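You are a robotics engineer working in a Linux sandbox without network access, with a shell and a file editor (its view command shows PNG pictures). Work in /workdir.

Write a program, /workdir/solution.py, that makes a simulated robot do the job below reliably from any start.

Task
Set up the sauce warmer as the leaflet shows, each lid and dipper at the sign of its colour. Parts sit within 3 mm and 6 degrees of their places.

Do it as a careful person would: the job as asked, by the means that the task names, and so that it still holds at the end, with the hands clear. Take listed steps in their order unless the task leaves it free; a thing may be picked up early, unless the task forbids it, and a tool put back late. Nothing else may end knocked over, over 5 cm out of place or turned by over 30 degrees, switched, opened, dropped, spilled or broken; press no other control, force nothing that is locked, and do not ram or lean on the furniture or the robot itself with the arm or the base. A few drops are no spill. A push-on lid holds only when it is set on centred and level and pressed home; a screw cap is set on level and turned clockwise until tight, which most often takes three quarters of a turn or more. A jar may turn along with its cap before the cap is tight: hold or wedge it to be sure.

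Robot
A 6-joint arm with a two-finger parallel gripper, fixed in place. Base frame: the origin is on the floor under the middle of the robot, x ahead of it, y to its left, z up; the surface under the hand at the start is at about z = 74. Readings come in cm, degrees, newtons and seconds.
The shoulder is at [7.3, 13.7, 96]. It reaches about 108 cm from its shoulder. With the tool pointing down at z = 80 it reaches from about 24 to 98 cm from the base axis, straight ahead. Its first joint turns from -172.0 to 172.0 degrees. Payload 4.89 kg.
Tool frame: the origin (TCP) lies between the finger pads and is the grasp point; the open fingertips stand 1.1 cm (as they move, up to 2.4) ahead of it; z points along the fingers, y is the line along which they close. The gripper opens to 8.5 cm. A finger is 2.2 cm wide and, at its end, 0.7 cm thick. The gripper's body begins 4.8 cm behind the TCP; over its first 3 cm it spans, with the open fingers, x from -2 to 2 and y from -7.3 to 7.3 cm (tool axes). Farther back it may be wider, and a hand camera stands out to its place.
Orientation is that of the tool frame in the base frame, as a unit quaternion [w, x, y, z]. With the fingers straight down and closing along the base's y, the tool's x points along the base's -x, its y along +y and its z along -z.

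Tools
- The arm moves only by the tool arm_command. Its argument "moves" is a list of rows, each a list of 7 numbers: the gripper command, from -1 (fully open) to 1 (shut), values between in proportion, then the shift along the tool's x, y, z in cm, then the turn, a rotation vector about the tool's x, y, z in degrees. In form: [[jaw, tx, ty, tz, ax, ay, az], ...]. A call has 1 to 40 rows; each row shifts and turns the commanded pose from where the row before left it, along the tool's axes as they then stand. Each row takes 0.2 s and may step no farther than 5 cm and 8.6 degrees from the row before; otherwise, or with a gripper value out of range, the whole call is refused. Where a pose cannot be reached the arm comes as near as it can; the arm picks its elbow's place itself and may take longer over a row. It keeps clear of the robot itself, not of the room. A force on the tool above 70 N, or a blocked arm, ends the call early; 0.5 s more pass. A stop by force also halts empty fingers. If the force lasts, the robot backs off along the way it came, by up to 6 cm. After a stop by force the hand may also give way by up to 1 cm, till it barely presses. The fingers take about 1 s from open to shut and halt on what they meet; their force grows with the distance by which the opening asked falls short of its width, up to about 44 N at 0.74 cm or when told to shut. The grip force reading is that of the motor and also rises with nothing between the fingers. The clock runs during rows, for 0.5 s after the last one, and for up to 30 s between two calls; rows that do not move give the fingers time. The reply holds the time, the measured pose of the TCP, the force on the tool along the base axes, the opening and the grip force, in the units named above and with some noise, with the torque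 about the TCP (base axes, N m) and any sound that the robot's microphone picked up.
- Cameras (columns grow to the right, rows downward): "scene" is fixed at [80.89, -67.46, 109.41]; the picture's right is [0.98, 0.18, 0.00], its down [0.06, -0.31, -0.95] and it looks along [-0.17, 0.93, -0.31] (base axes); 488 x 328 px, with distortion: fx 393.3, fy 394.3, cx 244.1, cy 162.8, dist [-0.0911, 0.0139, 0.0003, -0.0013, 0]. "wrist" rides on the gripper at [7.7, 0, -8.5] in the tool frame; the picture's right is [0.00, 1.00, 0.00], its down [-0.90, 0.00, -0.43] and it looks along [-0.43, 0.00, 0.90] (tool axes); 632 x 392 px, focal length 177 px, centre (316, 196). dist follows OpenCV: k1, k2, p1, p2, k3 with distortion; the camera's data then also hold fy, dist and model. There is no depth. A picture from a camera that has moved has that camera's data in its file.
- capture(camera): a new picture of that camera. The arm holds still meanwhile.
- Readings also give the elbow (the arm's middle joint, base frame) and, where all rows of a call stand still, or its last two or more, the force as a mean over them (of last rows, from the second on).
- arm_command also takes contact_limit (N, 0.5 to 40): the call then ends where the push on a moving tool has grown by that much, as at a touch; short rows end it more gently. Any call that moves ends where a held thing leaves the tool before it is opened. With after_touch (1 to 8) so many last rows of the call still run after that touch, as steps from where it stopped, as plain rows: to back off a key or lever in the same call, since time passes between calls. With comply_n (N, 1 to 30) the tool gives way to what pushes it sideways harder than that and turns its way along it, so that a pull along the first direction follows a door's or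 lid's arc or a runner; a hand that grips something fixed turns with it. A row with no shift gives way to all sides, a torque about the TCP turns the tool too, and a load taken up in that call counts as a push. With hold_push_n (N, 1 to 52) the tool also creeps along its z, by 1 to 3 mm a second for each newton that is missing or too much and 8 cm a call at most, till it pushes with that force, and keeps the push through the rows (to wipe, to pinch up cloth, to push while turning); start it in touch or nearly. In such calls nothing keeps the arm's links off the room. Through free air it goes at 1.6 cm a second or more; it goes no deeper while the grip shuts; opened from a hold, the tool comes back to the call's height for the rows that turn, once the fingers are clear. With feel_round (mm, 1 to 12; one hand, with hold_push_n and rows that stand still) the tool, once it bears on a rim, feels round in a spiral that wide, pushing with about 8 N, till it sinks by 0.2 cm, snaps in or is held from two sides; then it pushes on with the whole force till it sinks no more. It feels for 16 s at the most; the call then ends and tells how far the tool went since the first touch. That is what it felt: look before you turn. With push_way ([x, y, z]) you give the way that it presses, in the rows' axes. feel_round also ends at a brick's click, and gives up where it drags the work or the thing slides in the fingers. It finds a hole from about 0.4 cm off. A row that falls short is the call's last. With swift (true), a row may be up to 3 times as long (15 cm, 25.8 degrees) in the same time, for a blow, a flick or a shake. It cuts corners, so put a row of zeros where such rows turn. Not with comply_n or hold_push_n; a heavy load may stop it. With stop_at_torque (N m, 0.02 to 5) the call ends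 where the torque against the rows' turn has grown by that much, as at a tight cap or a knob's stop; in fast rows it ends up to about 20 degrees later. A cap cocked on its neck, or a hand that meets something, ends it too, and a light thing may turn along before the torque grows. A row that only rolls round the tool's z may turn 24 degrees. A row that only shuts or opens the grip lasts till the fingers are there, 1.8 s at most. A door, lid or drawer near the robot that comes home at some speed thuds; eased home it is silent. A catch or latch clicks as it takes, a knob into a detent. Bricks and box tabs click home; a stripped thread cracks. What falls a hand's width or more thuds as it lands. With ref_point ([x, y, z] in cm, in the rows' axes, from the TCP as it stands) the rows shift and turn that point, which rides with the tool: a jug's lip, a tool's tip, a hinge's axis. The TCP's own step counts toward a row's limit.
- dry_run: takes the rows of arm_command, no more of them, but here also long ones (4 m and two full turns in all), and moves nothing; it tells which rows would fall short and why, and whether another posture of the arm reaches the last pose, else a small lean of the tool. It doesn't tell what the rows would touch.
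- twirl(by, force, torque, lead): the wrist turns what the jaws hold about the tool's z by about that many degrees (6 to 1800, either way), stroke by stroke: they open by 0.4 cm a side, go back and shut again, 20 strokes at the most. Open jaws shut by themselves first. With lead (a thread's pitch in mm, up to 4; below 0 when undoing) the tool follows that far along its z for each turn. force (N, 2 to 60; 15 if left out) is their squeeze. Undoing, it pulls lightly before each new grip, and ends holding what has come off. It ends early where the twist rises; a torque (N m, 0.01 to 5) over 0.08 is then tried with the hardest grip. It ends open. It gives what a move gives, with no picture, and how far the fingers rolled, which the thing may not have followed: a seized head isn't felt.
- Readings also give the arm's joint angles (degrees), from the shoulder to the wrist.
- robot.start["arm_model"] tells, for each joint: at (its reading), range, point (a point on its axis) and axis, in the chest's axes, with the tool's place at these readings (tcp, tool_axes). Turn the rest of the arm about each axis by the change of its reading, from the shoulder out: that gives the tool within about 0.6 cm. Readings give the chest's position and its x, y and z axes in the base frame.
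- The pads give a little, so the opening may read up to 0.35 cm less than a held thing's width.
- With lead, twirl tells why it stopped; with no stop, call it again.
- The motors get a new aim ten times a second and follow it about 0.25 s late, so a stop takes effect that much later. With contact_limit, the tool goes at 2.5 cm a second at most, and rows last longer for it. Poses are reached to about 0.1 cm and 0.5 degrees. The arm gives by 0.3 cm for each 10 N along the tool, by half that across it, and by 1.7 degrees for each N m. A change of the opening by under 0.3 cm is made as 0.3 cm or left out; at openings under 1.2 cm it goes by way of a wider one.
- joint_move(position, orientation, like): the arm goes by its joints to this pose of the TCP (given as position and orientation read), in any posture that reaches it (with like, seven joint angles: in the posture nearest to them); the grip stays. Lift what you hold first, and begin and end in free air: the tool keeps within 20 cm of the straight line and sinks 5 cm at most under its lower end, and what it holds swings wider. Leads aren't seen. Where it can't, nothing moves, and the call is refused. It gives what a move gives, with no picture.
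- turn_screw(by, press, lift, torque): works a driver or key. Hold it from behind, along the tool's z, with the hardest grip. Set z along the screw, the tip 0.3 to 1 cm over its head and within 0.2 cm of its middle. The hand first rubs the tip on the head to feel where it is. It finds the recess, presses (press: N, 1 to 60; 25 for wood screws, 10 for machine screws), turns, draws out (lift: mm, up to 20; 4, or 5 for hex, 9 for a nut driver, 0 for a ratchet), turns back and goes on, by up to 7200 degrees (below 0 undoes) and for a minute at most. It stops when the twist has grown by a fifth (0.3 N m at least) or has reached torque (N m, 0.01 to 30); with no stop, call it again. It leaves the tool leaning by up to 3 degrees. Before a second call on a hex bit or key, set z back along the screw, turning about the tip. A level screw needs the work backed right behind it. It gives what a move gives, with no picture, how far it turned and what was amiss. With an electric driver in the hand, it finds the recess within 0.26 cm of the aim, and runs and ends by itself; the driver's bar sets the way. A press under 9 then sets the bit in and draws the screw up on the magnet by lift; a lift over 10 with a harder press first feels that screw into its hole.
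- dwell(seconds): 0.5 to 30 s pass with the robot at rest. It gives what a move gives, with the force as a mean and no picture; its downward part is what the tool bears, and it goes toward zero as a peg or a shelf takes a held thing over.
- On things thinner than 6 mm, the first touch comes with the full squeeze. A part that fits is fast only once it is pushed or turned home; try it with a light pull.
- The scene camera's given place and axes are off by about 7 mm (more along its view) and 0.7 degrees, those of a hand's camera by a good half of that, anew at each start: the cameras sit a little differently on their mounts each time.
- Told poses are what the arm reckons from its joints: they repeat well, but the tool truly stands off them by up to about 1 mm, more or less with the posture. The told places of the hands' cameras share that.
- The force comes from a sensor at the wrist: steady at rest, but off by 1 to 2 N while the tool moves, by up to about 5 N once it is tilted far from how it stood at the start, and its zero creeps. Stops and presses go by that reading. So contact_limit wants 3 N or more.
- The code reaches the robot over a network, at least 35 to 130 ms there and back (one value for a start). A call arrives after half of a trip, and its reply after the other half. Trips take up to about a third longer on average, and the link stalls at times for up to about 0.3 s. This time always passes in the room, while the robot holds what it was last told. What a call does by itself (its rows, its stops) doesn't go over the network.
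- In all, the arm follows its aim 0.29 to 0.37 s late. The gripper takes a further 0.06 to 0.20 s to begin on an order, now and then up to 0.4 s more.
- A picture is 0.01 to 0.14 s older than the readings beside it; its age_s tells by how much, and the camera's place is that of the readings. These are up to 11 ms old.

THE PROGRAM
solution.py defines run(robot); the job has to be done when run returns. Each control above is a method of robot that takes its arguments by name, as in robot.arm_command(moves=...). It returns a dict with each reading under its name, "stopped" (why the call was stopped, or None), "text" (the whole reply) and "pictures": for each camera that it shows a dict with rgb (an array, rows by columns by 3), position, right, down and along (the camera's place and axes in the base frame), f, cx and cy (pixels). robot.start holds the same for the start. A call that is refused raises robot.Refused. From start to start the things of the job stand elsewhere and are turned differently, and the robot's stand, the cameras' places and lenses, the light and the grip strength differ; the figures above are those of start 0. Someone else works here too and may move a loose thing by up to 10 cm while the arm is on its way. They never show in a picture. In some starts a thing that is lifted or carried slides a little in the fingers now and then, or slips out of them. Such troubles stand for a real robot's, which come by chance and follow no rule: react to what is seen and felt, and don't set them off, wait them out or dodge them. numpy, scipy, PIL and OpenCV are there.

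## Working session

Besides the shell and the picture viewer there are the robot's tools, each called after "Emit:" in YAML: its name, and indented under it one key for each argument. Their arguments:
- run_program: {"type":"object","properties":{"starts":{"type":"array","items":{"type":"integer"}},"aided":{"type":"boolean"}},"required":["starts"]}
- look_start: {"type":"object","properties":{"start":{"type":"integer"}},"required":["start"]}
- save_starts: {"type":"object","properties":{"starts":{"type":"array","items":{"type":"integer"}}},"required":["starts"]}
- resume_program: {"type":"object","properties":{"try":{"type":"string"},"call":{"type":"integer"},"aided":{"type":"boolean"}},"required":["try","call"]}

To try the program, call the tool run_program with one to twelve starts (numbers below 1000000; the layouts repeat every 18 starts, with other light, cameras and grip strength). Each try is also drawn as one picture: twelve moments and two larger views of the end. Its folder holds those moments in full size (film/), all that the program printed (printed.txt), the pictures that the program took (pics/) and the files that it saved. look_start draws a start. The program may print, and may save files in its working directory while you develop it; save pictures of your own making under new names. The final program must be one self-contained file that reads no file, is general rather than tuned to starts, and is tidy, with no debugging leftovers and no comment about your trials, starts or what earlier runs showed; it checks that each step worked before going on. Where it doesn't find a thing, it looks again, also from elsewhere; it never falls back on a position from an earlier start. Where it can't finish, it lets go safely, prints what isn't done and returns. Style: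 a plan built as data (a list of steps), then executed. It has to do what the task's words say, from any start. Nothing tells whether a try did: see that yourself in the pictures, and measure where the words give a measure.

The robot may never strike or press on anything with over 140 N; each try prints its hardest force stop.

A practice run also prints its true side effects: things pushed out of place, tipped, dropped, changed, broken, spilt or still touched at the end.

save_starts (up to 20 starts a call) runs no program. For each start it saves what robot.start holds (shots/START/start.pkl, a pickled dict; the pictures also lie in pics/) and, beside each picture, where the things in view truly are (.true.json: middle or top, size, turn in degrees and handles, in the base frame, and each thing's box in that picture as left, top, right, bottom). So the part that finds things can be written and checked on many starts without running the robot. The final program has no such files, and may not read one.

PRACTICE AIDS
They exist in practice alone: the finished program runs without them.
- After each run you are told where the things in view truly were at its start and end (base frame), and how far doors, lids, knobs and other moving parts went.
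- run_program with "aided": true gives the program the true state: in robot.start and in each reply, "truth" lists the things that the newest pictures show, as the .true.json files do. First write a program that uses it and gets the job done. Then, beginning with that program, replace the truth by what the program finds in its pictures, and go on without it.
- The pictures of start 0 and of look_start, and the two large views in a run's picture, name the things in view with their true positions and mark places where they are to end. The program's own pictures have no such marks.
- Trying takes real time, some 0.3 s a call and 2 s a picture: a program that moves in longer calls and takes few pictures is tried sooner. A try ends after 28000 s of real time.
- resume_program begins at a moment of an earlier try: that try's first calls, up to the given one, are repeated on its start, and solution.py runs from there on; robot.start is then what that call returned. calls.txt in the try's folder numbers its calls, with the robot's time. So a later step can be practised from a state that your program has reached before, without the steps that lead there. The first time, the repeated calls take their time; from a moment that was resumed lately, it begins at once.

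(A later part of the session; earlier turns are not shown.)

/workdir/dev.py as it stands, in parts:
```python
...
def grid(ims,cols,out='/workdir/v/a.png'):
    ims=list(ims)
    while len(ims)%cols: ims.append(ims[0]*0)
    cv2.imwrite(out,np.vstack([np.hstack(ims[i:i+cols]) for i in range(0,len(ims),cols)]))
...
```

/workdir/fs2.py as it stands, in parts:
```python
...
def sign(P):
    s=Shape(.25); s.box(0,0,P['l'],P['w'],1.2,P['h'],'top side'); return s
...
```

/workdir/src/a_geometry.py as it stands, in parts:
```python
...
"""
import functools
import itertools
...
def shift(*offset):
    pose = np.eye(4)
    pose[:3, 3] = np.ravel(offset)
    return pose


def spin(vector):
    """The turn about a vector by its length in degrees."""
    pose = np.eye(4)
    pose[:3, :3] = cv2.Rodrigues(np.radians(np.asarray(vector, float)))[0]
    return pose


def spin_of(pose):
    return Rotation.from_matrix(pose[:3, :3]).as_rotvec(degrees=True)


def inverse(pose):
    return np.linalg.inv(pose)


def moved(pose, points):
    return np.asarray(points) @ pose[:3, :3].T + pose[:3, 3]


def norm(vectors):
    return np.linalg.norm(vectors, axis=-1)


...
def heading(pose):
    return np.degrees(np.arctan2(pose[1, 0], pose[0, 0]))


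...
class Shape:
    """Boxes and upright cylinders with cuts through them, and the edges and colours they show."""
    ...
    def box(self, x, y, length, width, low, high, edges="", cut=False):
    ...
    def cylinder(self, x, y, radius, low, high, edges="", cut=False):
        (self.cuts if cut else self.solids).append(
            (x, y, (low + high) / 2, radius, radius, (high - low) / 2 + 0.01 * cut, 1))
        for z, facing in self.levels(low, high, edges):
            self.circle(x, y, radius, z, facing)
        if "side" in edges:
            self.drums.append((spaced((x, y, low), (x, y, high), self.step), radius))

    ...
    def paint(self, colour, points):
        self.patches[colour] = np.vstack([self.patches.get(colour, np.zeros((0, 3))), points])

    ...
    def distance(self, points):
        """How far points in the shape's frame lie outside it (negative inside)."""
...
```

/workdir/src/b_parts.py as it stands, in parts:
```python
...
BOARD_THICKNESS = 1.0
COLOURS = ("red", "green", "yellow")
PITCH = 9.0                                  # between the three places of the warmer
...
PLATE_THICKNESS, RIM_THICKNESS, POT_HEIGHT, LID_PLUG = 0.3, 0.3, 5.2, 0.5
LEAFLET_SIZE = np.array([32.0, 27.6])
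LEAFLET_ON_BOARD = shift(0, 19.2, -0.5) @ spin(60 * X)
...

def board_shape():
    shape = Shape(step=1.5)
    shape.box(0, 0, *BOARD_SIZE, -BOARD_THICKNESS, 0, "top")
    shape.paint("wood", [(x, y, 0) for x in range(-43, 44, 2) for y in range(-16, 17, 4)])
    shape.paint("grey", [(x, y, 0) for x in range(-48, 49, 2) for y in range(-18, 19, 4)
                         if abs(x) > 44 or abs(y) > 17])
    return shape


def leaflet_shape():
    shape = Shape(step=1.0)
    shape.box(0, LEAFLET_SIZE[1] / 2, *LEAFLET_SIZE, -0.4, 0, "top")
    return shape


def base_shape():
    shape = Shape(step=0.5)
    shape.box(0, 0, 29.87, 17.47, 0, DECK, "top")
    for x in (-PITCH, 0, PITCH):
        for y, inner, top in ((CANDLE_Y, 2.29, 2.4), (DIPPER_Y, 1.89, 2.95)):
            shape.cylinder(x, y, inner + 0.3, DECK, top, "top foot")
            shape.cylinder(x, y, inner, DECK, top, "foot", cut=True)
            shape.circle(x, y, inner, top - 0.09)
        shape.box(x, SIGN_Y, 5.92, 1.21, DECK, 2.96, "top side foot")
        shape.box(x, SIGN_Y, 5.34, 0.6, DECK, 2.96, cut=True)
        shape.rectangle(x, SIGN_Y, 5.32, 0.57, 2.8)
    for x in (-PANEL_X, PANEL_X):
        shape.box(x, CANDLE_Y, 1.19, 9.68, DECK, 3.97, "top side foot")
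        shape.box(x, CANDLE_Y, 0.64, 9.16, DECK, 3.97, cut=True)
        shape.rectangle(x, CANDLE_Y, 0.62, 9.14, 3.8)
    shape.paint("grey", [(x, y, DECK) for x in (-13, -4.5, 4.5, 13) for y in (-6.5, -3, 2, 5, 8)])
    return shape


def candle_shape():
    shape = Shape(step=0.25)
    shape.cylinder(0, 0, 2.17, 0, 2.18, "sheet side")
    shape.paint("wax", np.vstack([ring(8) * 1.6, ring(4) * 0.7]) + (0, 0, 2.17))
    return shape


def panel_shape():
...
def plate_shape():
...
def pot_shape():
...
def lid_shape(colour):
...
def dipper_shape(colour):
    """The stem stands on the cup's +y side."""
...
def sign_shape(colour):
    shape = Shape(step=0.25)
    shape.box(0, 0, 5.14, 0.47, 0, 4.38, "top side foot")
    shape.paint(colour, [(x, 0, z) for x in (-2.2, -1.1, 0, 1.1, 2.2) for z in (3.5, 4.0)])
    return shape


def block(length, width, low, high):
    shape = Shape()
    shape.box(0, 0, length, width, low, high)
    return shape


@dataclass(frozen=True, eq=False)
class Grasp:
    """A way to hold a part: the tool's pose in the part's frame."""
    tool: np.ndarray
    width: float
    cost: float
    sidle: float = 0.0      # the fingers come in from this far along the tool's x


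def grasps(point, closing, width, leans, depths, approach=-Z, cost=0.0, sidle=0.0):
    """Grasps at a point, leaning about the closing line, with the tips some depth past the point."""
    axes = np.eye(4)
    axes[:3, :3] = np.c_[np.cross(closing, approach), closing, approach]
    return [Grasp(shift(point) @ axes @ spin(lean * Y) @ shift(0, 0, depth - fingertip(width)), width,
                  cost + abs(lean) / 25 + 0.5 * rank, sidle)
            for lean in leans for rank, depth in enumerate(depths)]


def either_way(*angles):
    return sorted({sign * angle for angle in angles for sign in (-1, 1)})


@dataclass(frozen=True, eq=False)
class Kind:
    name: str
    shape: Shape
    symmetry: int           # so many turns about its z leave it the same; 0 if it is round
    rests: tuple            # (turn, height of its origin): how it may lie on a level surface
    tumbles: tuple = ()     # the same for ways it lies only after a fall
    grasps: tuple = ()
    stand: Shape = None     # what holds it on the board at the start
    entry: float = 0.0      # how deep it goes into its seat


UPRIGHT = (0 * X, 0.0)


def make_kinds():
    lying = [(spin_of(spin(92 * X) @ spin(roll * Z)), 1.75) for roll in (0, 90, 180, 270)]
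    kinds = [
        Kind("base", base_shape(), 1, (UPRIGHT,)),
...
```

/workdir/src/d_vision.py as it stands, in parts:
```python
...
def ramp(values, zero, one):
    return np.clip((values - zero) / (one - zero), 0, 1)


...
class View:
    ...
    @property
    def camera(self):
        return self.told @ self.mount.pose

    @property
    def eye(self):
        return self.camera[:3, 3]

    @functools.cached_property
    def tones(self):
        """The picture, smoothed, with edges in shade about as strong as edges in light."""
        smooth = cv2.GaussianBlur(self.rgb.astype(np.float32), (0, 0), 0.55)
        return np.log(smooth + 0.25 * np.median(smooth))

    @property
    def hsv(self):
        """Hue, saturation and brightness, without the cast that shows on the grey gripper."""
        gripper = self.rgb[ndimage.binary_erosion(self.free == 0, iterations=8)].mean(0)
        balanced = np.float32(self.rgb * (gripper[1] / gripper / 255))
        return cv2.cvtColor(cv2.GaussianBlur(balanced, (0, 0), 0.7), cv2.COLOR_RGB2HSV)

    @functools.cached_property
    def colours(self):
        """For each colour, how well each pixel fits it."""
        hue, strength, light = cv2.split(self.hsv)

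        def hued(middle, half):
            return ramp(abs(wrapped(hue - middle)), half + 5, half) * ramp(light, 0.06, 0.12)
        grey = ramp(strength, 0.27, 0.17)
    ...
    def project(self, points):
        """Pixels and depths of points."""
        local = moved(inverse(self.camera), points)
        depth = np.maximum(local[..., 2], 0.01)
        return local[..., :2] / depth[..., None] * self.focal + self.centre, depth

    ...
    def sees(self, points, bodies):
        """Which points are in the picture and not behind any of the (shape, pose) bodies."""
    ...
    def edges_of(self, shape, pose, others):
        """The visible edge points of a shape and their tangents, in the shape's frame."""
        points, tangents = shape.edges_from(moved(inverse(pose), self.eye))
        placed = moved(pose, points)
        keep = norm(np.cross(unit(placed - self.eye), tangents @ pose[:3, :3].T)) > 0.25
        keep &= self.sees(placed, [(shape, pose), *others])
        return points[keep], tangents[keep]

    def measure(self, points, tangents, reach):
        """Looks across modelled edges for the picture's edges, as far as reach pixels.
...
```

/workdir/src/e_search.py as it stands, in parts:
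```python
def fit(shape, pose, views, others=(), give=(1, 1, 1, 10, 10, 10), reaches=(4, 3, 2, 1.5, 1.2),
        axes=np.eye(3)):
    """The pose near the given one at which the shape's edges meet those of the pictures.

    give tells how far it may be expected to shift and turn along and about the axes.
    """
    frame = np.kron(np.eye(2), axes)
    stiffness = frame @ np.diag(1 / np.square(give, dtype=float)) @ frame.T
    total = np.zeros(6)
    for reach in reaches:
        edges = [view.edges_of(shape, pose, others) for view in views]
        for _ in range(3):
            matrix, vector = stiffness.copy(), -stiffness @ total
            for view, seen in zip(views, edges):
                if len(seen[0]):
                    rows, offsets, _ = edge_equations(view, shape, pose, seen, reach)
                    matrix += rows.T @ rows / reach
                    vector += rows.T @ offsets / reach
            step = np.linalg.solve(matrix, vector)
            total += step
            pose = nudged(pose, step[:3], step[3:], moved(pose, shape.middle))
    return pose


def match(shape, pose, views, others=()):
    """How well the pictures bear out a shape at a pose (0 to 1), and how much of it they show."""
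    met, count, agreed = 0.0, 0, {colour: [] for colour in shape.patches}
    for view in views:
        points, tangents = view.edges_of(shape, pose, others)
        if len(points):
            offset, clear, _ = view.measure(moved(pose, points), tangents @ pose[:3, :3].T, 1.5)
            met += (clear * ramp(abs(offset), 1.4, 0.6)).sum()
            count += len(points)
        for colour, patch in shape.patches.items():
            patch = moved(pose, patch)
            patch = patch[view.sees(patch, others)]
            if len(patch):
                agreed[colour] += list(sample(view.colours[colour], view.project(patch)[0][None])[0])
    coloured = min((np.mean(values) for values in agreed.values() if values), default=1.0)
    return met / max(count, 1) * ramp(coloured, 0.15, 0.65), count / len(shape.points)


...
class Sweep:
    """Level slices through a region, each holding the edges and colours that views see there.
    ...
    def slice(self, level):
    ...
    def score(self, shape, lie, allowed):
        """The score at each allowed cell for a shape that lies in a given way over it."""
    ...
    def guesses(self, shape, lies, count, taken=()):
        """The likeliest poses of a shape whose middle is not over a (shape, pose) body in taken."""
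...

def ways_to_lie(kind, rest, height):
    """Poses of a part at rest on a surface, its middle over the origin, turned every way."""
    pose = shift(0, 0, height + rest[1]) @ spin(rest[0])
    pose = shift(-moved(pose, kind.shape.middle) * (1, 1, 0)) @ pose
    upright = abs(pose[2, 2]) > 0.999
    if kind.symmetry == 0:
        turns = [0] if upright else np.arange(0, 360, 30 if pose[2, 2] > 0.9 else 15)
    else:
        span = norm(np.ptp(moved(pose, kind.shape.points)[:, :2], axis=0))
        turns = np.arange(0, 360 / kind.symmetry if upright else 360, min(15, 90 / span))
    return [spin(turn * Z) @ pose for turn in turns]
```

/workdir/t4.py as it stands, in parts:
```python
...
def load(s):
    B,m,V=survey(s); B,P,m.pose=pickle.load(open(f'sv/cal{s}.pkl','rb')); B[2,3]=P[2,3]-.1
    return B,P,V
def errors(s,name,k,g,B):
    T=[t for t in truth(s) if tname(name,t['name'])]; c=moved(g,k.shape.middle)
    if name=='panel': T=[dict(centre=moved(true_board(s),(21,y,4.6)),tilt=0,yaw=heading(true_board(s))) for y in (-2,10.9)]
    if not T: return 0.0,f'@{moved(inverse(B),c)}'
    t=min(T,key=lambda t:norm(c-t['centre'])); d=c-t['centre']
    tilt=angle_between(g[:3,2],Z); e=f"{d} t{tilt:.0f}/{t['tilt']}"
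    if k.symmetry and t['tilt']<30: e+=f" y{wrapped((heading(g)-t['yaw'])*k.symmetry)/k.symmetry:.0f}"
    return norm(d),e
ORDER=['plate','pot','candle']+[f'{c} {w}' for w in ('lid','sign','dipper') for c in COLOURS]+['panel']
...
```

View /workdir/v/a.png

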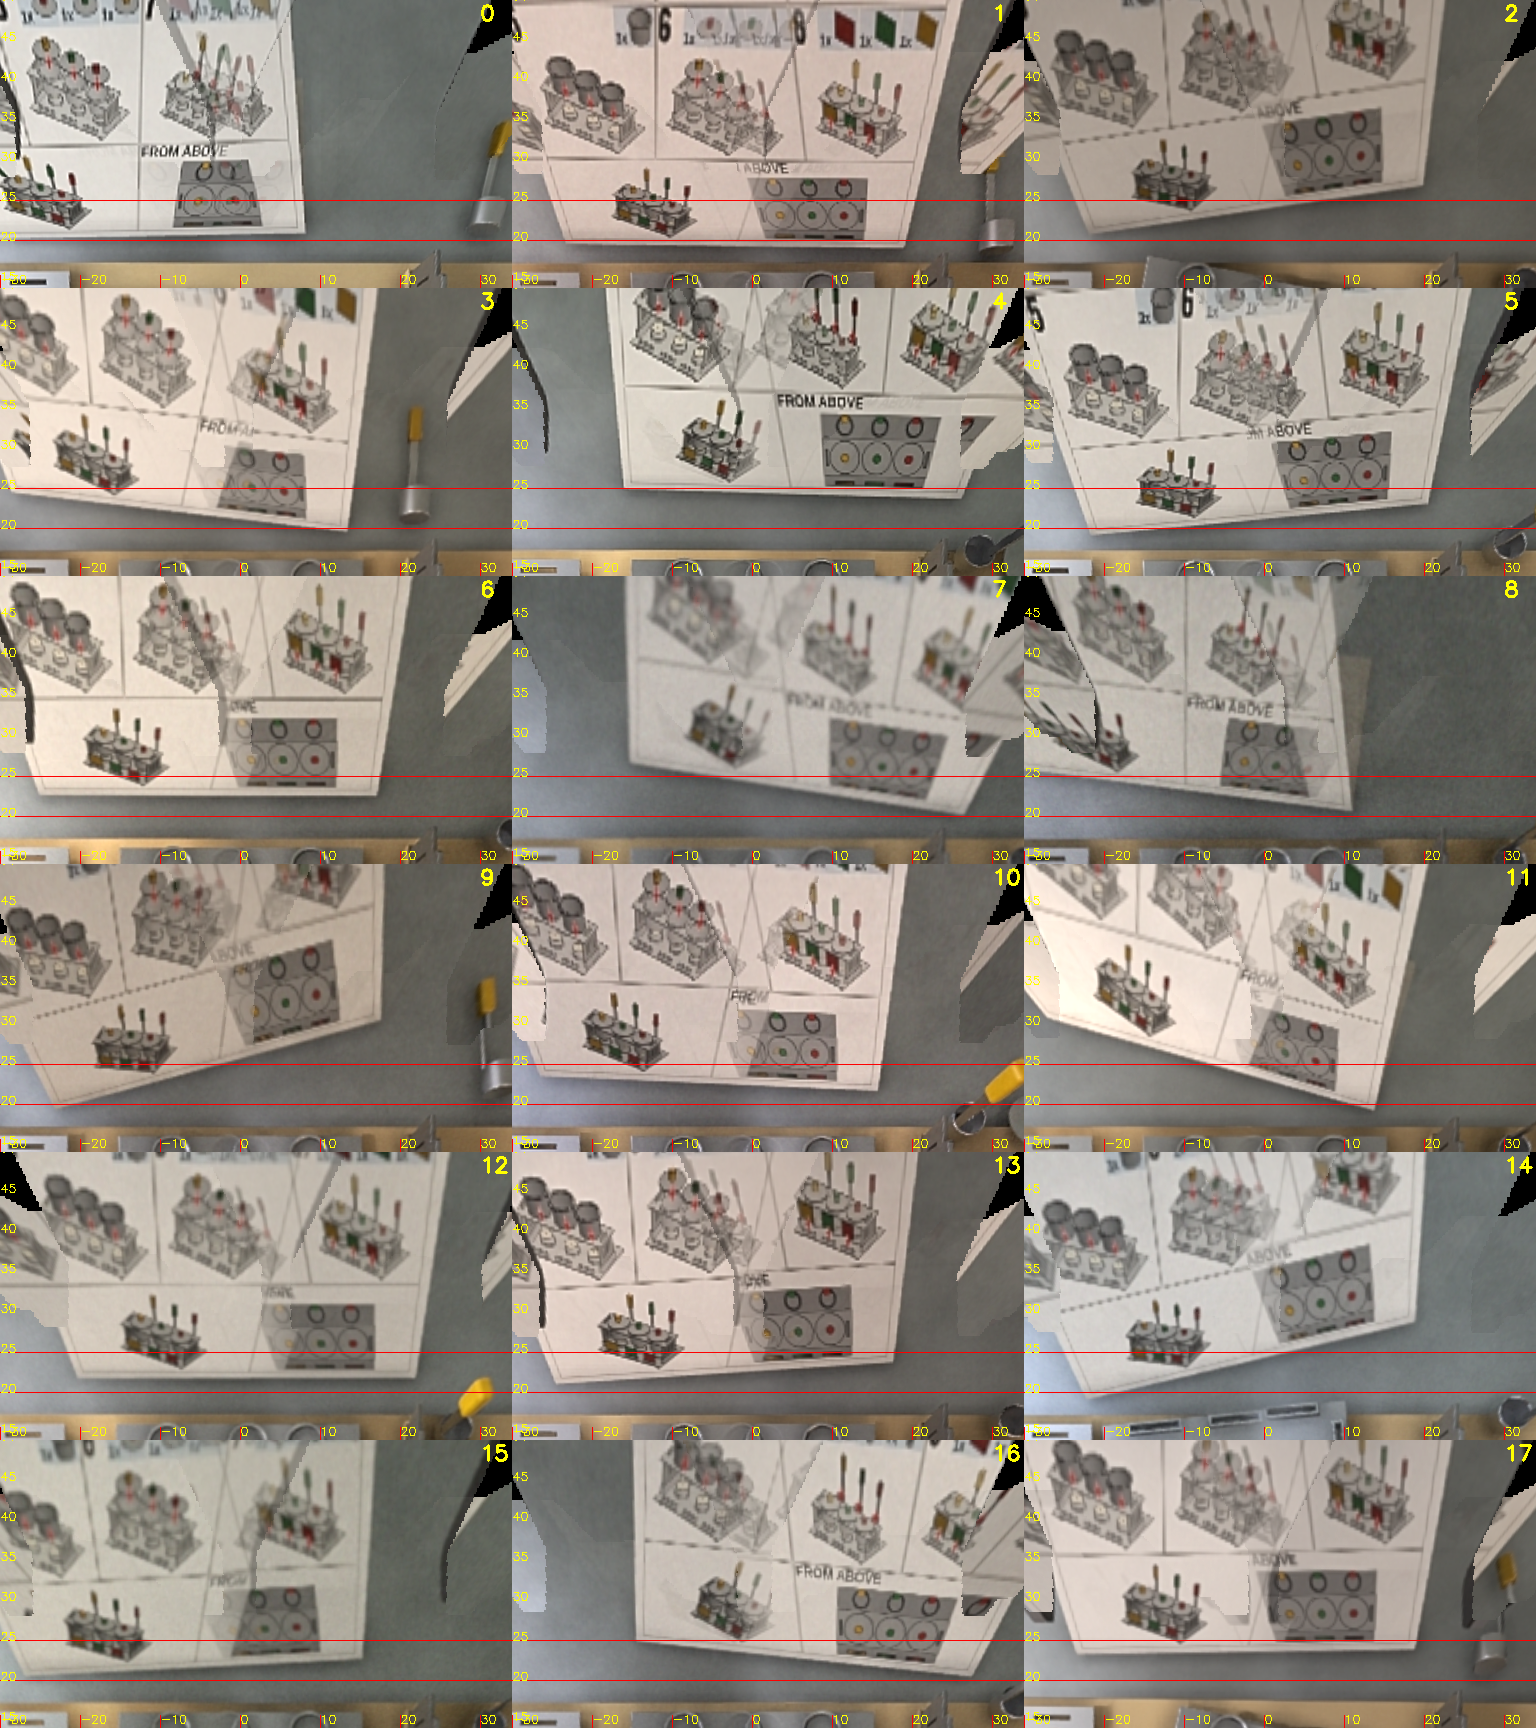

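```bash
cd /workdir
python3 - <<'E'
s=open('src/b_parts.py').read()
a=s.index('LEAFLET_SIZE ='); b=s.index('\n\ndef board_shape')
s=s[:a]+s[b:]
a=s.index('def leaflet_shape'); b=s.index('def base_shape')
s=s[:a]+'''def leaflet_shape():
    shape = Shape(step=0.7)
    shape.box(0, 14.85, 42.0, 29.7, -0.3, 0, "top")
    shape.paint("white", [(x, y, 0) for x in np.linspace(-20, 20, 21) for y in (0.5, 1.5)]
                + [(x, y, 0) for x in either_way(17, 19, 20.5) for y in (3, 5, 7)])
    return shape


'''+s[b:]
s=s.replace('"wax"','"white"')
a=s.index('@dataclass(frozen=True, eq=False)\nclass Kind')
s=s[:a]+'''@dataclass(frozen=True, eq=False)
class Kind:
    name: str
    shape: Shape
    symmetry: int           # so many turns about its z leave it the same; 0 if it is round
    rests: tuple            # how it may stand: (turn, height of its lowest point over the board)
    tumbles: tuple = ()     # the turns in which it may lie after a fall
    grasps: tuple = ()
    stand: Shape = None     # what holds it on the board at the start
    entry: float = 0.0      # how deep it goes into its seat


def make_kinds():
    on_board, on_table = (0 * X, 0.0), (0 * X, -BOARD_THICKNESS)

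    def anywhere(tilt):
        return on_board, on_table, (tilt * X, -BOARD_THICKNESS)
    rolled = [spin_of(spin((94.5 + 6.5 * np.cos(np.radians(roll))) * X) @ spin(roll * Z))
              for roll in range(0, 360, 40)]
    kinds = [
        Kind("leaflet", leaflet_shape(), 1, ((60 * X, -0.6),)),
        Kind("base", base_shape(), 1, (on_board,)),
        Kind("candle", candle_shape(), 0, anywhere(19), (180 * X, 90 * X),
             grasps((0, 0, 1.65), Y, 4.38, either_way(0, 12, 24, 36, 48, 60), (0.8, 0.45)),
             entry=0.6),
        Kind("panel", panel_shape(), 2, (on_board,), (90 * Y,),
             sum((grasps((0, y, z), side * X, 0.5, either_way(0, 15, 30, 45), (1.5,), cost=abs(y) / 2)
                  for y, z in ((0, 8.0), (-2.8, 7.0), (2.8, 7.0)) for side in (-1, 1)), []),
             block(1.3, 9.9, 0, 1.6), entry=2.2),
        Kind("plate", plate_shape(), 2, ((0 * X, 1.7),), (0 * X,),
             sum((grasps((x, 0, 0.15), side * X, 1.95, either_way(0, 15), (1.2,))
                  for x in (-PITCH / 2, PITCH / 2) for side in (-1, 1)), []),
             entry=1.2),
        Kind("pot", pot_shape(), 0, anywhere(15), (180 * X, 97 * X),
             sum((grasps((0, 0, 5.05), Y, 8.3, either_way(0, 12, 24), (0.9,), sidle=sidle)
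                  for sidle in (-3.0, 3.0)), []),
             entry=4.9)]
    for colour in COLOURS:
        kinds += [
            Kind(f"{colour} lid", lid_shape(colour), 0, anywhere(15), (141 * X, 180 * X),
                 grasps((0, 0, 2.3), Y, 2.2, either_way(0, 12, 24, 36, 48), (1.15, 0.7)), entry=0.5),
            Kind(f"{colour} dipper", dipper_shape(colour), 1, (on_board, on_table), rolled,
                 sum((grasps((0, 1.5, 12.2), closing, width, either_way(0, 15, 30, 45, 60), (1.5,), cost=cost)
                      for way, width, cost in ((Y, 1.2, 0), (X, 1.6, 0.3)) for closing in (-way, way)), []),
                 entry=1.2),
            Kind(f"{colour} sign", sign_shape(colour), 2, (on_board,), (90 * X,),
                 sum((grasps((0, 0, 3.4), closing, width, either_way(0, 12, 24, 36, 48), (1.4, 0.9))
                      for way, width in ((Y, 0.5), (X, 5.2)) for closing in (-way, way)), []),
                 block(6.1, 1.3, 0, 1.25), entry=1.2)]
    return {kind.name: kind for kind in kinds}


'''
open('src/b_parts.py','w').write(s)
s=open('src/d_vision.py').read()
s=s.replace('"wax"','"white"')
s=s.replace('''        keep &= self.sees(placed, [(shape, pose), *others])
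        return points[keep], tangents[keep]
''','''        keep &= self.sees(placed, [(shape, pose), *others])
        _, apart = np.unique(self.project(placed[keep])[0] // 1.5 @ (1, 1000), return_index=True)
        return points[keep][apart], tangents[keep][apart]
''')
open('src/d_vision.py','w').write(s)
s=open('src/e_search.py').read()
a=s.index('def ways_to_lie')
s=s[:a]+'''def ways_to_lie(kind, turn, height):
    """Poses of a part at rest, headed every way, with its coloured spot over the origin."""
    shape, pose = kind.shape, spin(turn)
    spot = moved(pose, next(iter(shape.patches.values()))).mean(0)
    points = moved(pose, shape.outline)
    pose = shift(-spot[0], -spot[1], height - points[:, 2].min()) @ pose
    upright = abs(pose[2, 2]) > 0.999
    if kind.symmetry == 0:
        turns = [0] if upright else np.arange(0, 360, 30 if pose[2, 2] > 0.9 else 15)
    else:
        step = min(15, 40 / norm((points - spot)[:, :2]).max())
        turns = np.arange(0, 360 / kind.symmetry if upright else 360, max(step, 3))
    return [spin(angle * Z) @ pose for angle in turns]


def overlaps(shape, pose, others):
    """Whether a shape reaches well into one of the (shape, pose) bodies."""
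    points = moved(pose, shape.outline)
    return any(body.distance(moved(inverse(at), points)).min() < -0.2 for body, at in others
               if norm(moved(at, body.middle) - moved(pose, shape.middle)) < body.radius + shape.radius)


def search(sweep, kind, rests, count, others):
    """Up to count parts of a kind that lie in one of the rests, as (match, pose), the best first."""
    candidates = []
    for turn, height in rests:
        for guess in sweep.guesses(kind.shape, ways_to_lie(kind, turn, height), 3 * count, others):
            pose = fit(kind.shape, guess, sweep.views, others)
            candidates.append((match(kind.shape, pose, sweep.views, others)[0], pose))
    found = []
    for support, pose in sorted(candidates, key=lambda candidate: -candidate[0]):
        if len(found) < count and support > FOUND and not any(
                norm(moved(pose, kind.shape.middle) - moved(at, kind.shape.middle)) < 3 for _, at in found):
            found.append((support, pose))
    return found


'''
s=s.replace('def fit(','FOUND = 0.2\n\n\ndef fit(') if 'def fit(' in s else 'FOUND = 0.2\n'+s
open('src/e_search.py','w').write(s)
s=open('src/a_geometry.py').read()
s=s.replace('''    @functools.cached_property
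    def bounds(self):''','''    @functools.cached_property
    def outline(self):
        """Points along the rims of all its solids, about 1 cm apart."""
        rims = Shape(step=1.0)
        for x, y, z, a, b, c, is_round in self.solids:
            if is_round:
                rims.cylinder(x, y, a, z - c, z + c, "top foot")
            else:
                rims.box(x, y, 2 * a, 2 * b, z - c, z + c, "top side foot")
        return rims.points

    @functools.cached_property
    def bounds(self):''')
open('src/a_geometry.py','w').write(s)
s=open('t4.py').read()
a=s.index("ORDER=")
s=s[:a]+'''ORDER=['leaflet','plate','pot','candle']+[f'{c} {w}' for w in ('lid','sign','dipper') for c in COLOURS]+['panel']
if __name__=='__main__':
  for s in map(int,sys.argv[1:]):
    B,P,V=load(s); S=V['survey']+V['cal'][1::2]; t00=time.time(); found=[]
    sw=Sweep(S,B,(-56,-22),(56,38)); others=[(kinds['base'].shape,P)]; line=''
    for name in ORDER:
        k=kinds[name]
        n={'candle':3,'pot':3,'panel':2}.get(name,1); t=time.time()
        if name=='leaflet': R=search(Sweep(S+V['high'],B,(-40,10),(40,70),.5),k,k.rests,2,others)
        else: R=search(sw,k,k.rests,n+1,others)
        if len(R)<n or R[n-1][0]<.4: R=sorted(R+search(sw,k,[(t_,h) for t_ in k.tumbles for h in (0,-1)],n,others),key=lambda r:-r[0])
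        line+=f' |{name} '
        for i,(m,p) in enumerate(R[:n+1]):
            e=errors(s,name,k,p,B) if name!='leaflet' else (1,f'{(inverse(B)@p)[:3,3]}{spin_of(spin(-heading(p)*Z)@p)}')
            if i<n: others.append((k.shape,p)); found.append((name,p)); line+=f'{m*100:.0f}'+(f'<<{e[1]}>>' if e[0]>.45 else '')+' '
            else: line+=f'({m*100:.0f})'
        if time.time()-t>3: line+=f'[{time.time()-t:.0f}s]'
    print(s,f'{time.time()-t00:.0f}s',line,flush=True); pickle.dump(found,open(f'sv/found{s}.pkl','wb'))
'''
open('t4.py','w').write(s)
E
(python3 t4.py 0 1 2 3 > v/o1 2>&1 &  python3 t4.py 17 9 7 14 > v/o2 2>&1; wait); cat v/o1 v/o2
```

```text
0 42s  |leaflet 92<<[-12.86  20.41  -0.45][60.41  0.04 -0.02]>> (56) |plate 97 (67) |pot 92 86 85 (30)[6s] |candle 90 88 88 (63)[4s] |red lid 69  |green lid 59  |yellow lid 70  |red sign 73  |green sign 62  |yellow sign 77  |red dipper 68  |green dipper 66  |yellow dipper 60 [17s] |panel 51<<[-32.33  10.63  -0.47] t7/0 y90>> 47<<[-35.31  13.56  -0.16] t3/0 y90>> (41)
1 47s  |leaflet 93<<[-2.14 19.16 -0.44][60.18 -0.01  0.  ]>> (67) |plate 95 (63) |pot 90 86 84 (26)[6s] |candle 91 88 85 (45)[4s] |red lid 77 (28) |green lid 74  |yellow lid 91<<[22.46 38.34 -1.25] t4/0>> (78) |red sign 73  |green sign 66<<[0.09 0.31 0.4 ] t8/0 y3>>  |yellow sign 70  |red dipper 65  |green dipper 49  |yellow dipper 55 [22s] |panel 53<<[-15.07  29.     0.23] t1/0 y90>> 40<<[-15.07  21.9    0.1 ] t1/0 y90>> (37)
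2 29s  |leaflet 92<<[-1.05 23.65 -0.43][60.26  0.12 -0.07]>> (50) |plate 95 (62)[3s] |pot 86 84 79 (30)[6s] |candle 88 85 84 (74)[4s] |red lid 76  |green lid 66 (30) |yellow lid 65  |red sign 77  |green sign 55  |yellow sign 75  |red dipper 57 [3s] |green dipper 62  |yellow dipper 56  |panel 45<<[-32.43  11.1   -0.08] t1/0 y-90>> 44<<[-49.35  28.09   0.24] t1/0 y90>> (43)
3 53s  |leaflet 94<<[-7.55 21.91 -0.52][60.45  0.17 -0.1 ]>> (46) |plate 93 (61) |pot 81 77 76 (32)[6s] |candle 91 85 80 (39)[4s] |red lid 71  |green lid 58  |yellow lid 76  |red sign 75  |green sign 60  |yellow sign 75  |red dipper 56 (27) |green dipper 47 (22) |yellow dipper 66 [19s] |panel 86<<[-2.35 22.37 -3.8 ] t91/0 y81>> 40<<[-7.13 22.33 -4.98] t90/0 y-78>> (39)[9s]
17 46s  |leaflet 98<<[-2.3  23.39 -0.4 ][60.29  0.12 -0.07]>> (46) |plate 91 (60) |pot 77 72 70 (25)[6s] |candle 88 85 84 (83)[4s] |red lid 72  |green lid 54  |yellow lid 62  |red sign 75  |green sign 62<<[-0.29  0.1   0.63] t3/0 y-1>>  |yellow sign 69  |red dipper 53  |green dipper 51  |yellow dipper 56 [17s] |panel 39<<[-57.82  37.67  -5.45] t87/0 y28>> 34<<[-47.33  21.68  -0.3 ] t5/0 y-89>> (30)[8s]
9 47s  |leaflet 91<<[-2.84 24.8  -0.44][60.03 -0.01  0.01]>> (47) |plate 92 (60)[3s] |pot 78 77 71 (30)[6s] |candle 91 89 83 (77)[4s] |red lid 72  |green lid 55  |yellow lid 65  |red sign 65  |green sign 59<<[-0.22  0.07  0.62] t3/0 y-1>>  |yellow sign 70  |red dipper 53  |green dipper 60  |yellow dipper 58 [17s] |panel 40<<[-49.51  28.03   0.13] t2/0 y90>> 39<<[-31.43   6.28  -0.33] t7/0 y-90>> (37)[7s]
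7 43s  |leaflet 90<<[ 5.56 23.31 -0.59][60.55  0.14 -0.08]>> (54) |plate 82 (52)[3s] |pot 67 63 61 (23)[6s] |candle 92 89 81 (41)[4s] |red lid 65  |green lid 45  |yellow lid 63  |red sign 64  |green sign 50<<[-0.35  0.13  0.38] t2/0 y0>>  |yellow sign 59  |red dipper 48  |green dipper 40 [13s] |yellow dipper 46  |panel 40<<[ -6.55 -15.23   0.12] t1/0 y90>> 38<<[-49.68  24.88  -0.72] t7/0 y-89>> (36)[7s]
14 30s  |leaflet 90<<[-1.72 23.81 -0.48][60.32  0.03 -0.02]>> (58) |plate 93 (61)[3s] |pot 80 77 75 (34)[6s] |candle 92 81 80 (52)[4s] |red lid 74  |green lid 60  |yellow lid 74  |red sign 64  |green sign 56  |yellow sign 76  |red dipper 58 [4s] |green dipper 50  |yellow dipper 53  |panel 53<<[-60.44  36.37  -0.1 ] t8/0 y-88>> 50<<[-31.06  10.38  -0.03] t1/0 y89>> (38)
```

```bash
cd /workdir; cat > t5.py <<'E'
from t4 import *
ims=[]
for s in (7,17):
    B,P,V=load(s); S=V['survey']+V['cal'][1::2]; k=kinds['panel']
    sw=Sweep(S,B,(-50,-22),(50,25)); al=np.ones(sw.grid.shape[:2],bool)
    sc=[sw.score(k.shape,l,al) for l in ways_to_lie(k,0*X,0)]
    L=sw.slice(16); L2=sw.slice(10)
    for im in (L['grey'],-L['cos']*-1+.3,L2['cos']+.3,sc[0]*2,np.max(sc,0)*2,sw.slice(0)['wood']): ims.append(cv2.resize(np.uint8(255*np.clip(im[::-1],0,1)),None,fx=1.3,fy=1.3))
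grid(ims,3)
E
python3 t5.py
```

```text
(no output)
```

View /workdir/v/a.png

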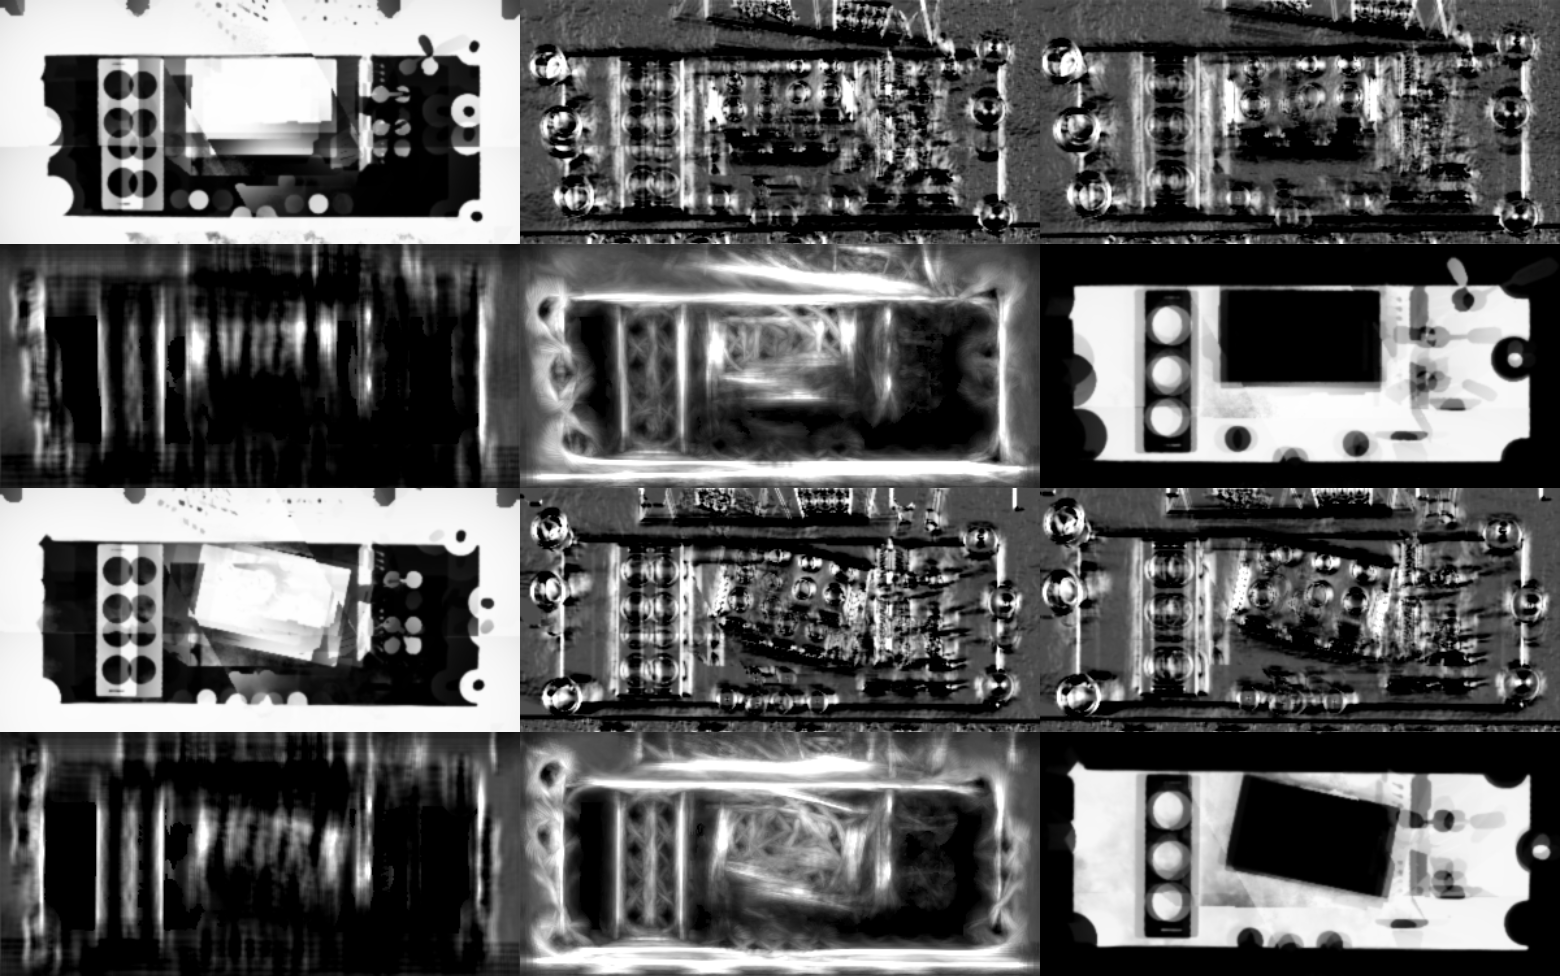

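```bash
cd /workdir; python3 - <<'E'
s=open('src/b_parts.py').read()
s=s.replace('''def block(length, width, low, high):
    shape = Shape()
    shape.box(0, 0, length, width, low, high)
    return shape
''','''def block(length, width, low, high):
    shape = Shape()
    shape.box(0, 0, length, width, low, high)
    return shape


def in_stand(shape, stand):
    """A part as it looks in its wooden stand, with bare board round it."""
    both = copy.deepcopy(shape)
    both.solids += stand.solids
    both.paint("wood", [(*point[:2] * 1.1 + 0.9 * np.sign(point[:2]) * (stand.bounds[1][:2] < 1), 0)
                        for point in stand.outline if point[2] == 0])
    return both
''')
open('src/b_parts.py','w').write(s)
s=open('src/a_geometry.py').read()
s=s.replace("import functools","import copy\nimport functools")
open('src/a_geometry.py','w').write(s)
s=open('src/e_search.py').read()
a=s.index('def search(')
s=s[:a]+'''def best_fit(shape, guesses, views, others=(), **options):
    """The best match, and its pose, among the fits from several guesses."""
    poses = [fit(shape, guess, views, others, **options) for guess in guesses]
    return max(((match(shape, pose, views, others)[0], pose) for pose in poses), key=lambda pair: pair[0])


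def search(sweep, kind, rests, count, others, stand=None):
    """Up to count parts of a kind that lie in one of the rests, as (match, pose), the best first."""
    shape, candidates = in_stand(kind.shape, stand) if stand else kind.shape, []
    along = np.eye(3)[np.argmax(stand.bounds[1][:2])] if stand else X
    for turn, height in rests:
        for guess in sweep.guesses(shape, ways_to_lie(kind, turn, height), 3 * count, others):
            starts = [guess @ shift(along * by) for by in (either_way(0, 0.7, 1.4) if stand else [0])]
            candidates.append(best_fit(shape, starts, sweep.views, others, give=(1, 1, 0.3, 8, 8, 8)))
    found, others = [], list(others)
    for support, pose in sorted(candidates, key=lambda candidate: -candidate[0]):
        if len(found) < count and support > FOUND and not overlaps(kind.shape, pose, others):
            found.append((support, pose))
            others.append((kind.shape, pose))
    return found


'''
a=s.index('def overlaps('); b=s.index('def best_fit')
s=s[:a]+'''def overlaps(shape, pose, others):
    """Whether a shape's hull reaches well into that of one of the (shape, pose) bodies."""
    def inside(points, body):
        return (np.minimum(points - body.bounds[0], body.bounds[1] - points) > -0.3).all()
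    for body, at in others:
        relative = inverse(at) @ pose
        if (body.distance(moved(relative, shape.outline)).min() < -0.25
                or inside(moved(relative, shape.middle), body)):
            return True
    return False


'''+s[b:]
open('src/e_search.py','w').write(s)
s=open('src/d_vision.py').read()
open('src/d_vision.py','w').write(s)
s=open('src/e_search.py').read() 
for f in ('src/d_vision.py','src/e_search.py'):
    s=open(f).read()
    s=s.replace("return met / max(count, 1) * ramp(coloured, 0.15, 0.65), count / len(shape.points)","return met / (count + 10) * ramp(coloured, 0.15, 0.65), count / len(shape.points)")
    open(f,'w').write(s)
s=open('src/b_parts.py').read()
s=s.replace('''shape.box(0, 14.85, 42.0, 29.7, -0.3, 0, "top")''','''shape.box(0, 14.85, 42.0, 29.7, -0.3, 0, "top")
    shape.box(0, 14.0, 41.6, 27.0, -15, -0.3)        # the room under it, with its prop''')
open('src/b_parts.py','w').write(s)
s=open('src/e_search.py').read()
s=s.replace("    points = moved(pose, shape.outline)\n    pose = shift(-spot","    points = moved(pose, shape.outline if kind.grasps else shape.points)\n    pose = shift(-spot")
open('src/e_search.py','w').write(s)
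s=open('t4.py').read()
s=s.replace("R=search(sw,k,k.rests,n+1,others)","R=search(sw,k,k.rests,n+1,others,k.stand)").replace("R[n-1][0]<.4","R[n-1][0]<.33")
s=s.replace("else: line+=f'({m*100:.0f})'","else: line+=f'({m*100:.0f}'+(f'{moved(inverse(B),p[:3,3]).round()}' if m>.4 else '')+')'")
open('t4.py','w').write(s)
E
sed -i 's/on_board, on_table = (0 \* X, 0.0)/on_board, on_table = (0 * X, 0.0)/; s/Kind("base", base_shape(), 1, (on_board,))/Kind("base", base_shape(), 1, ((0 * X, DECK),))/' src/b_parts.py
(python3 t4.py 0 1 2 3 > v/o1 2>&1 &  python3 t4.py 17 9 7 14 > v/o2 2>&1; wait); cat v/o1 v/o2
```

```text
0 59s  |leaflet 91<<[-12.86  20.41  -0.45][60.4   0.04 -0.02]>>  |plate 97 [3s] |pot 89 85 84 [7s] |candle 88 85 84 [4s] |red lid 67  |green lid 59  |yellow lid 69  |red sign 79  |green sign 65  |yellow sign 82  |red dipper 67  |green dipper 65  |yellow dipper 58 [20s] |panel 71 70 [12s]
1 74s  |leaflet 92<<[-2.14 19.16 -0.44][60.17 -0.01  0.  ]>>  |plate 95 [3s] |pot 89 85 81 (22)[7s] |candle 86 86 83 [4s] |red lid 75  |green lid 73  |yellow lid 77  |red sign 80  |green sign 69  |yellow sign 73  |red dipper 64  |green dipper 48  |yellow dipper 55 [25s] |panel 71 25<<[-14.04  45.52  -4.14] t85/0 y-23>> [20s]
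2 45s  |leaflet 91<<[-1.05 23.65 -0.43][60.25  0.12 -0.07]>>  |plate 95 [4s] |pot 85 83 77 (21)[7s] |candle 85 83 81 (26)[4s] |red lid 74  |green lid 66  |yellow lid 64  |red sign 78  |green sign 50  |yellow sign 78  |red dipper 56 [3s] |green dipper 60  |yellow dipper 56  |panel 67 63 (28)[10s]
3 72s  |leaflet 93<<[-7.55 21.91 -0.52][60.43  0.17 -0.1 ]>>  |plate 93 [5s] |pot 81 77 74 [10s] |candle 88 83 78 [6s] |red lid 69  |green lid 57  |yellow lid 74  |red sign 78  |green sign 58  |yellow sign 83  |red dipper 55 [4s] |green dipper 47  |yellow dipper 65 [21s] |panel 70 62 [12s]
17 64s  |leaflet 97<<[-2.3  23.39 -0.4 ][60.28  0.12 -0.07]>>  |plate 91 [3s] |pot 75 71 68 (22)[6s] |candle 85 83 82 [4s] |red lid 69  |green lid 53  |yellow lid 61  |red sign 76  |green sign 60  |yellow sign 74  |red dipper 52  |green dipper 50  |yellow dipper 55 [19s] |panel 36<<[-57.8   37.67  -5.39] t87/0 y25>> 28<<[-42.37  22.4   -4.08] t84/0 y46>> [18s]
9 73s  |leaflet 90<<[-2.84 24.8  -0.44][60.02 -0.01  0.01]>>  |plate 91 (23)[4s] |pot 77 75 69 [6s] |candle 89 85 81 [4s] |red lid 70  |green lid 54  |yellow lid 65  |red sign 75  |green sign 63  |yellow sign 77  |red dipper 52  |green dipper 58  |yellow dipper 57 [25s] |panel 68 26<<[-42.52  23.14  -4.26] t89/0 y86>> (21)[19s]
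7 48s  |leaflet 89<<[ 5.56 23.31 -0.59][60.53  0.15 -0.09]>> (32) |plate 81 (28)[3s] |pot 66 61 59 [6s] |candle 89 86 79 [4s] |red lid 63  |green lid 43  |yellow lid 62  |red sign 68 [4s] |green sign 54  |yellow sign 67  |red dipper 48  |green dipper 39  |yellow dipper 46  |panel 57 27<<[-41.92  23.18  -4.24] t96/0 y-57>> [17s]
14 56s  |leaflet 88<<[-1.72 23.81 -0.48][60.3   0.04 -0.02]>>  |plate 93 [4s] |pot 79 76 73 [7s] |candle 89 79 78 [6s] |red lid 72  |green lid 59  |yellow lid 72  |red sign 74 [3s] |green sign 57  |yellow sign 80  |red dipper 56 [3s] |green dipper 49  |yellow dipper 53 [3s] |panel 65 62 [14s]
```

```bash
cd /workdir; cat > t5.py <<'E'
from t4 import *
ims=[]
for s in (1,7,9,17):
    B,P,V=load(s); S=V['survey']+V['cal'][1::2]; k=kinds['panel']; sh=in_stand(k.shape,k.stand)
    others=[(kinds['base'].shape,P)]+[(kinds[n].shape,p) for n,p in pickle.load(open(f'sv/found{s}.pkl','rb')) if n!='panel']
    sw=Sweep(S,B,(-50,-22),(50,25)); al=np.ones(sw.grid.shape[:2],bool)
    sc=np.max([sw.score(sh,l,al) for l in ways_to_lie(k,0*X,0)],0)
    gs=sw.guesses(sh,ways_to_lie(k,0*X,0),16,others)
    print(s,[(*(inverse(B)@g)[:2,3].round(1).tolist(),round(heading(inverse(B)@g))) for g in gs])
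    for im in (sc*2,sw.slice(16)['grey']): ims.append(cv2.resize(np.uint8(255*np.clip(im[::-1],0,1)),None,fx=1.9,fy=1.9))
grid(ims,2)
E
python3 t5.py
```

```text
1 [(-33.8, 14.5, 89), (-35.8, 14.8, 89), (5.3, -4.8, 89), (4.0, -4.8, 89), (20.8, -2.0, 0), (-19.2, 7.5, 178), (-19.2, 0.7, 178), (-19.2, 5.0, 178), (-42.2, 11.0, 0), (33.0, 14.5, 89), (2.5, -4.8, 89), (31.8, 14.5, 89), (20.7, 10.8, 0), (1.0, -4.8, 89), (-7.5, -17.0, 89), (-1.5, -17.0, 89)]
7 [(-37.0, 14.5, 89), (42.2, -6.8, 0), (42.2, -8.2, 0), (-18.7, 7.2, 178), (-19.0, 4.0, 0), (-19.0, 2.3, 0), (-18.7, 0.8, 0), (-19.0, -2.5, 0), (20.8, -2.0, 0), (5.5, -4.7, 89), (4.5, -4.8, 89), (1.5, -4.7, 89), (22.5, 14.2, 89), (25.8, 14.3, 89), (-41.8, 8.5, 0), (20.8, 11.0, 178)]
9 [(20.5, -2.0, 0), (-19.2, 7.5, 0), (-19.0, 5.5, 0), (-19.2, 2.5, 0), (34.8, 12.5, 80), (-42.0, 9.5, 0), (4.3, -4.7, 89), (-19.2, 0.5, 0), (41.5, -4.2, 9), (-19.2, -10.7, 0), (0.0, -5.0, 89), (20.5, 10.8, 0), (30.8, 13.0, 89), (-19.2, -6.2, 0), (-19.2, -7.5, 0), (-33.8, 14.5, 89)]
17 [(15.0, 14.5, 89), (13.3, 14.5, 89), (-19.0, 2.7, 0), (42.3, 11.0, 0), (-19.0, 7.2, 0), (-19.0, 5.7, 0), (30.8, 14.2, 89), (9.3, 14.5, 89), (-34.5, 14.7, 89), (42.0, 9.0, 178), (-42.0, -0.5, 0), (20.8, -2.0, 0), (-42.0, -2.0, 0), (-19.0, -3.8, 0), (26.0, 14.2, 89), (-17.0, 14.5, 89)]
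```

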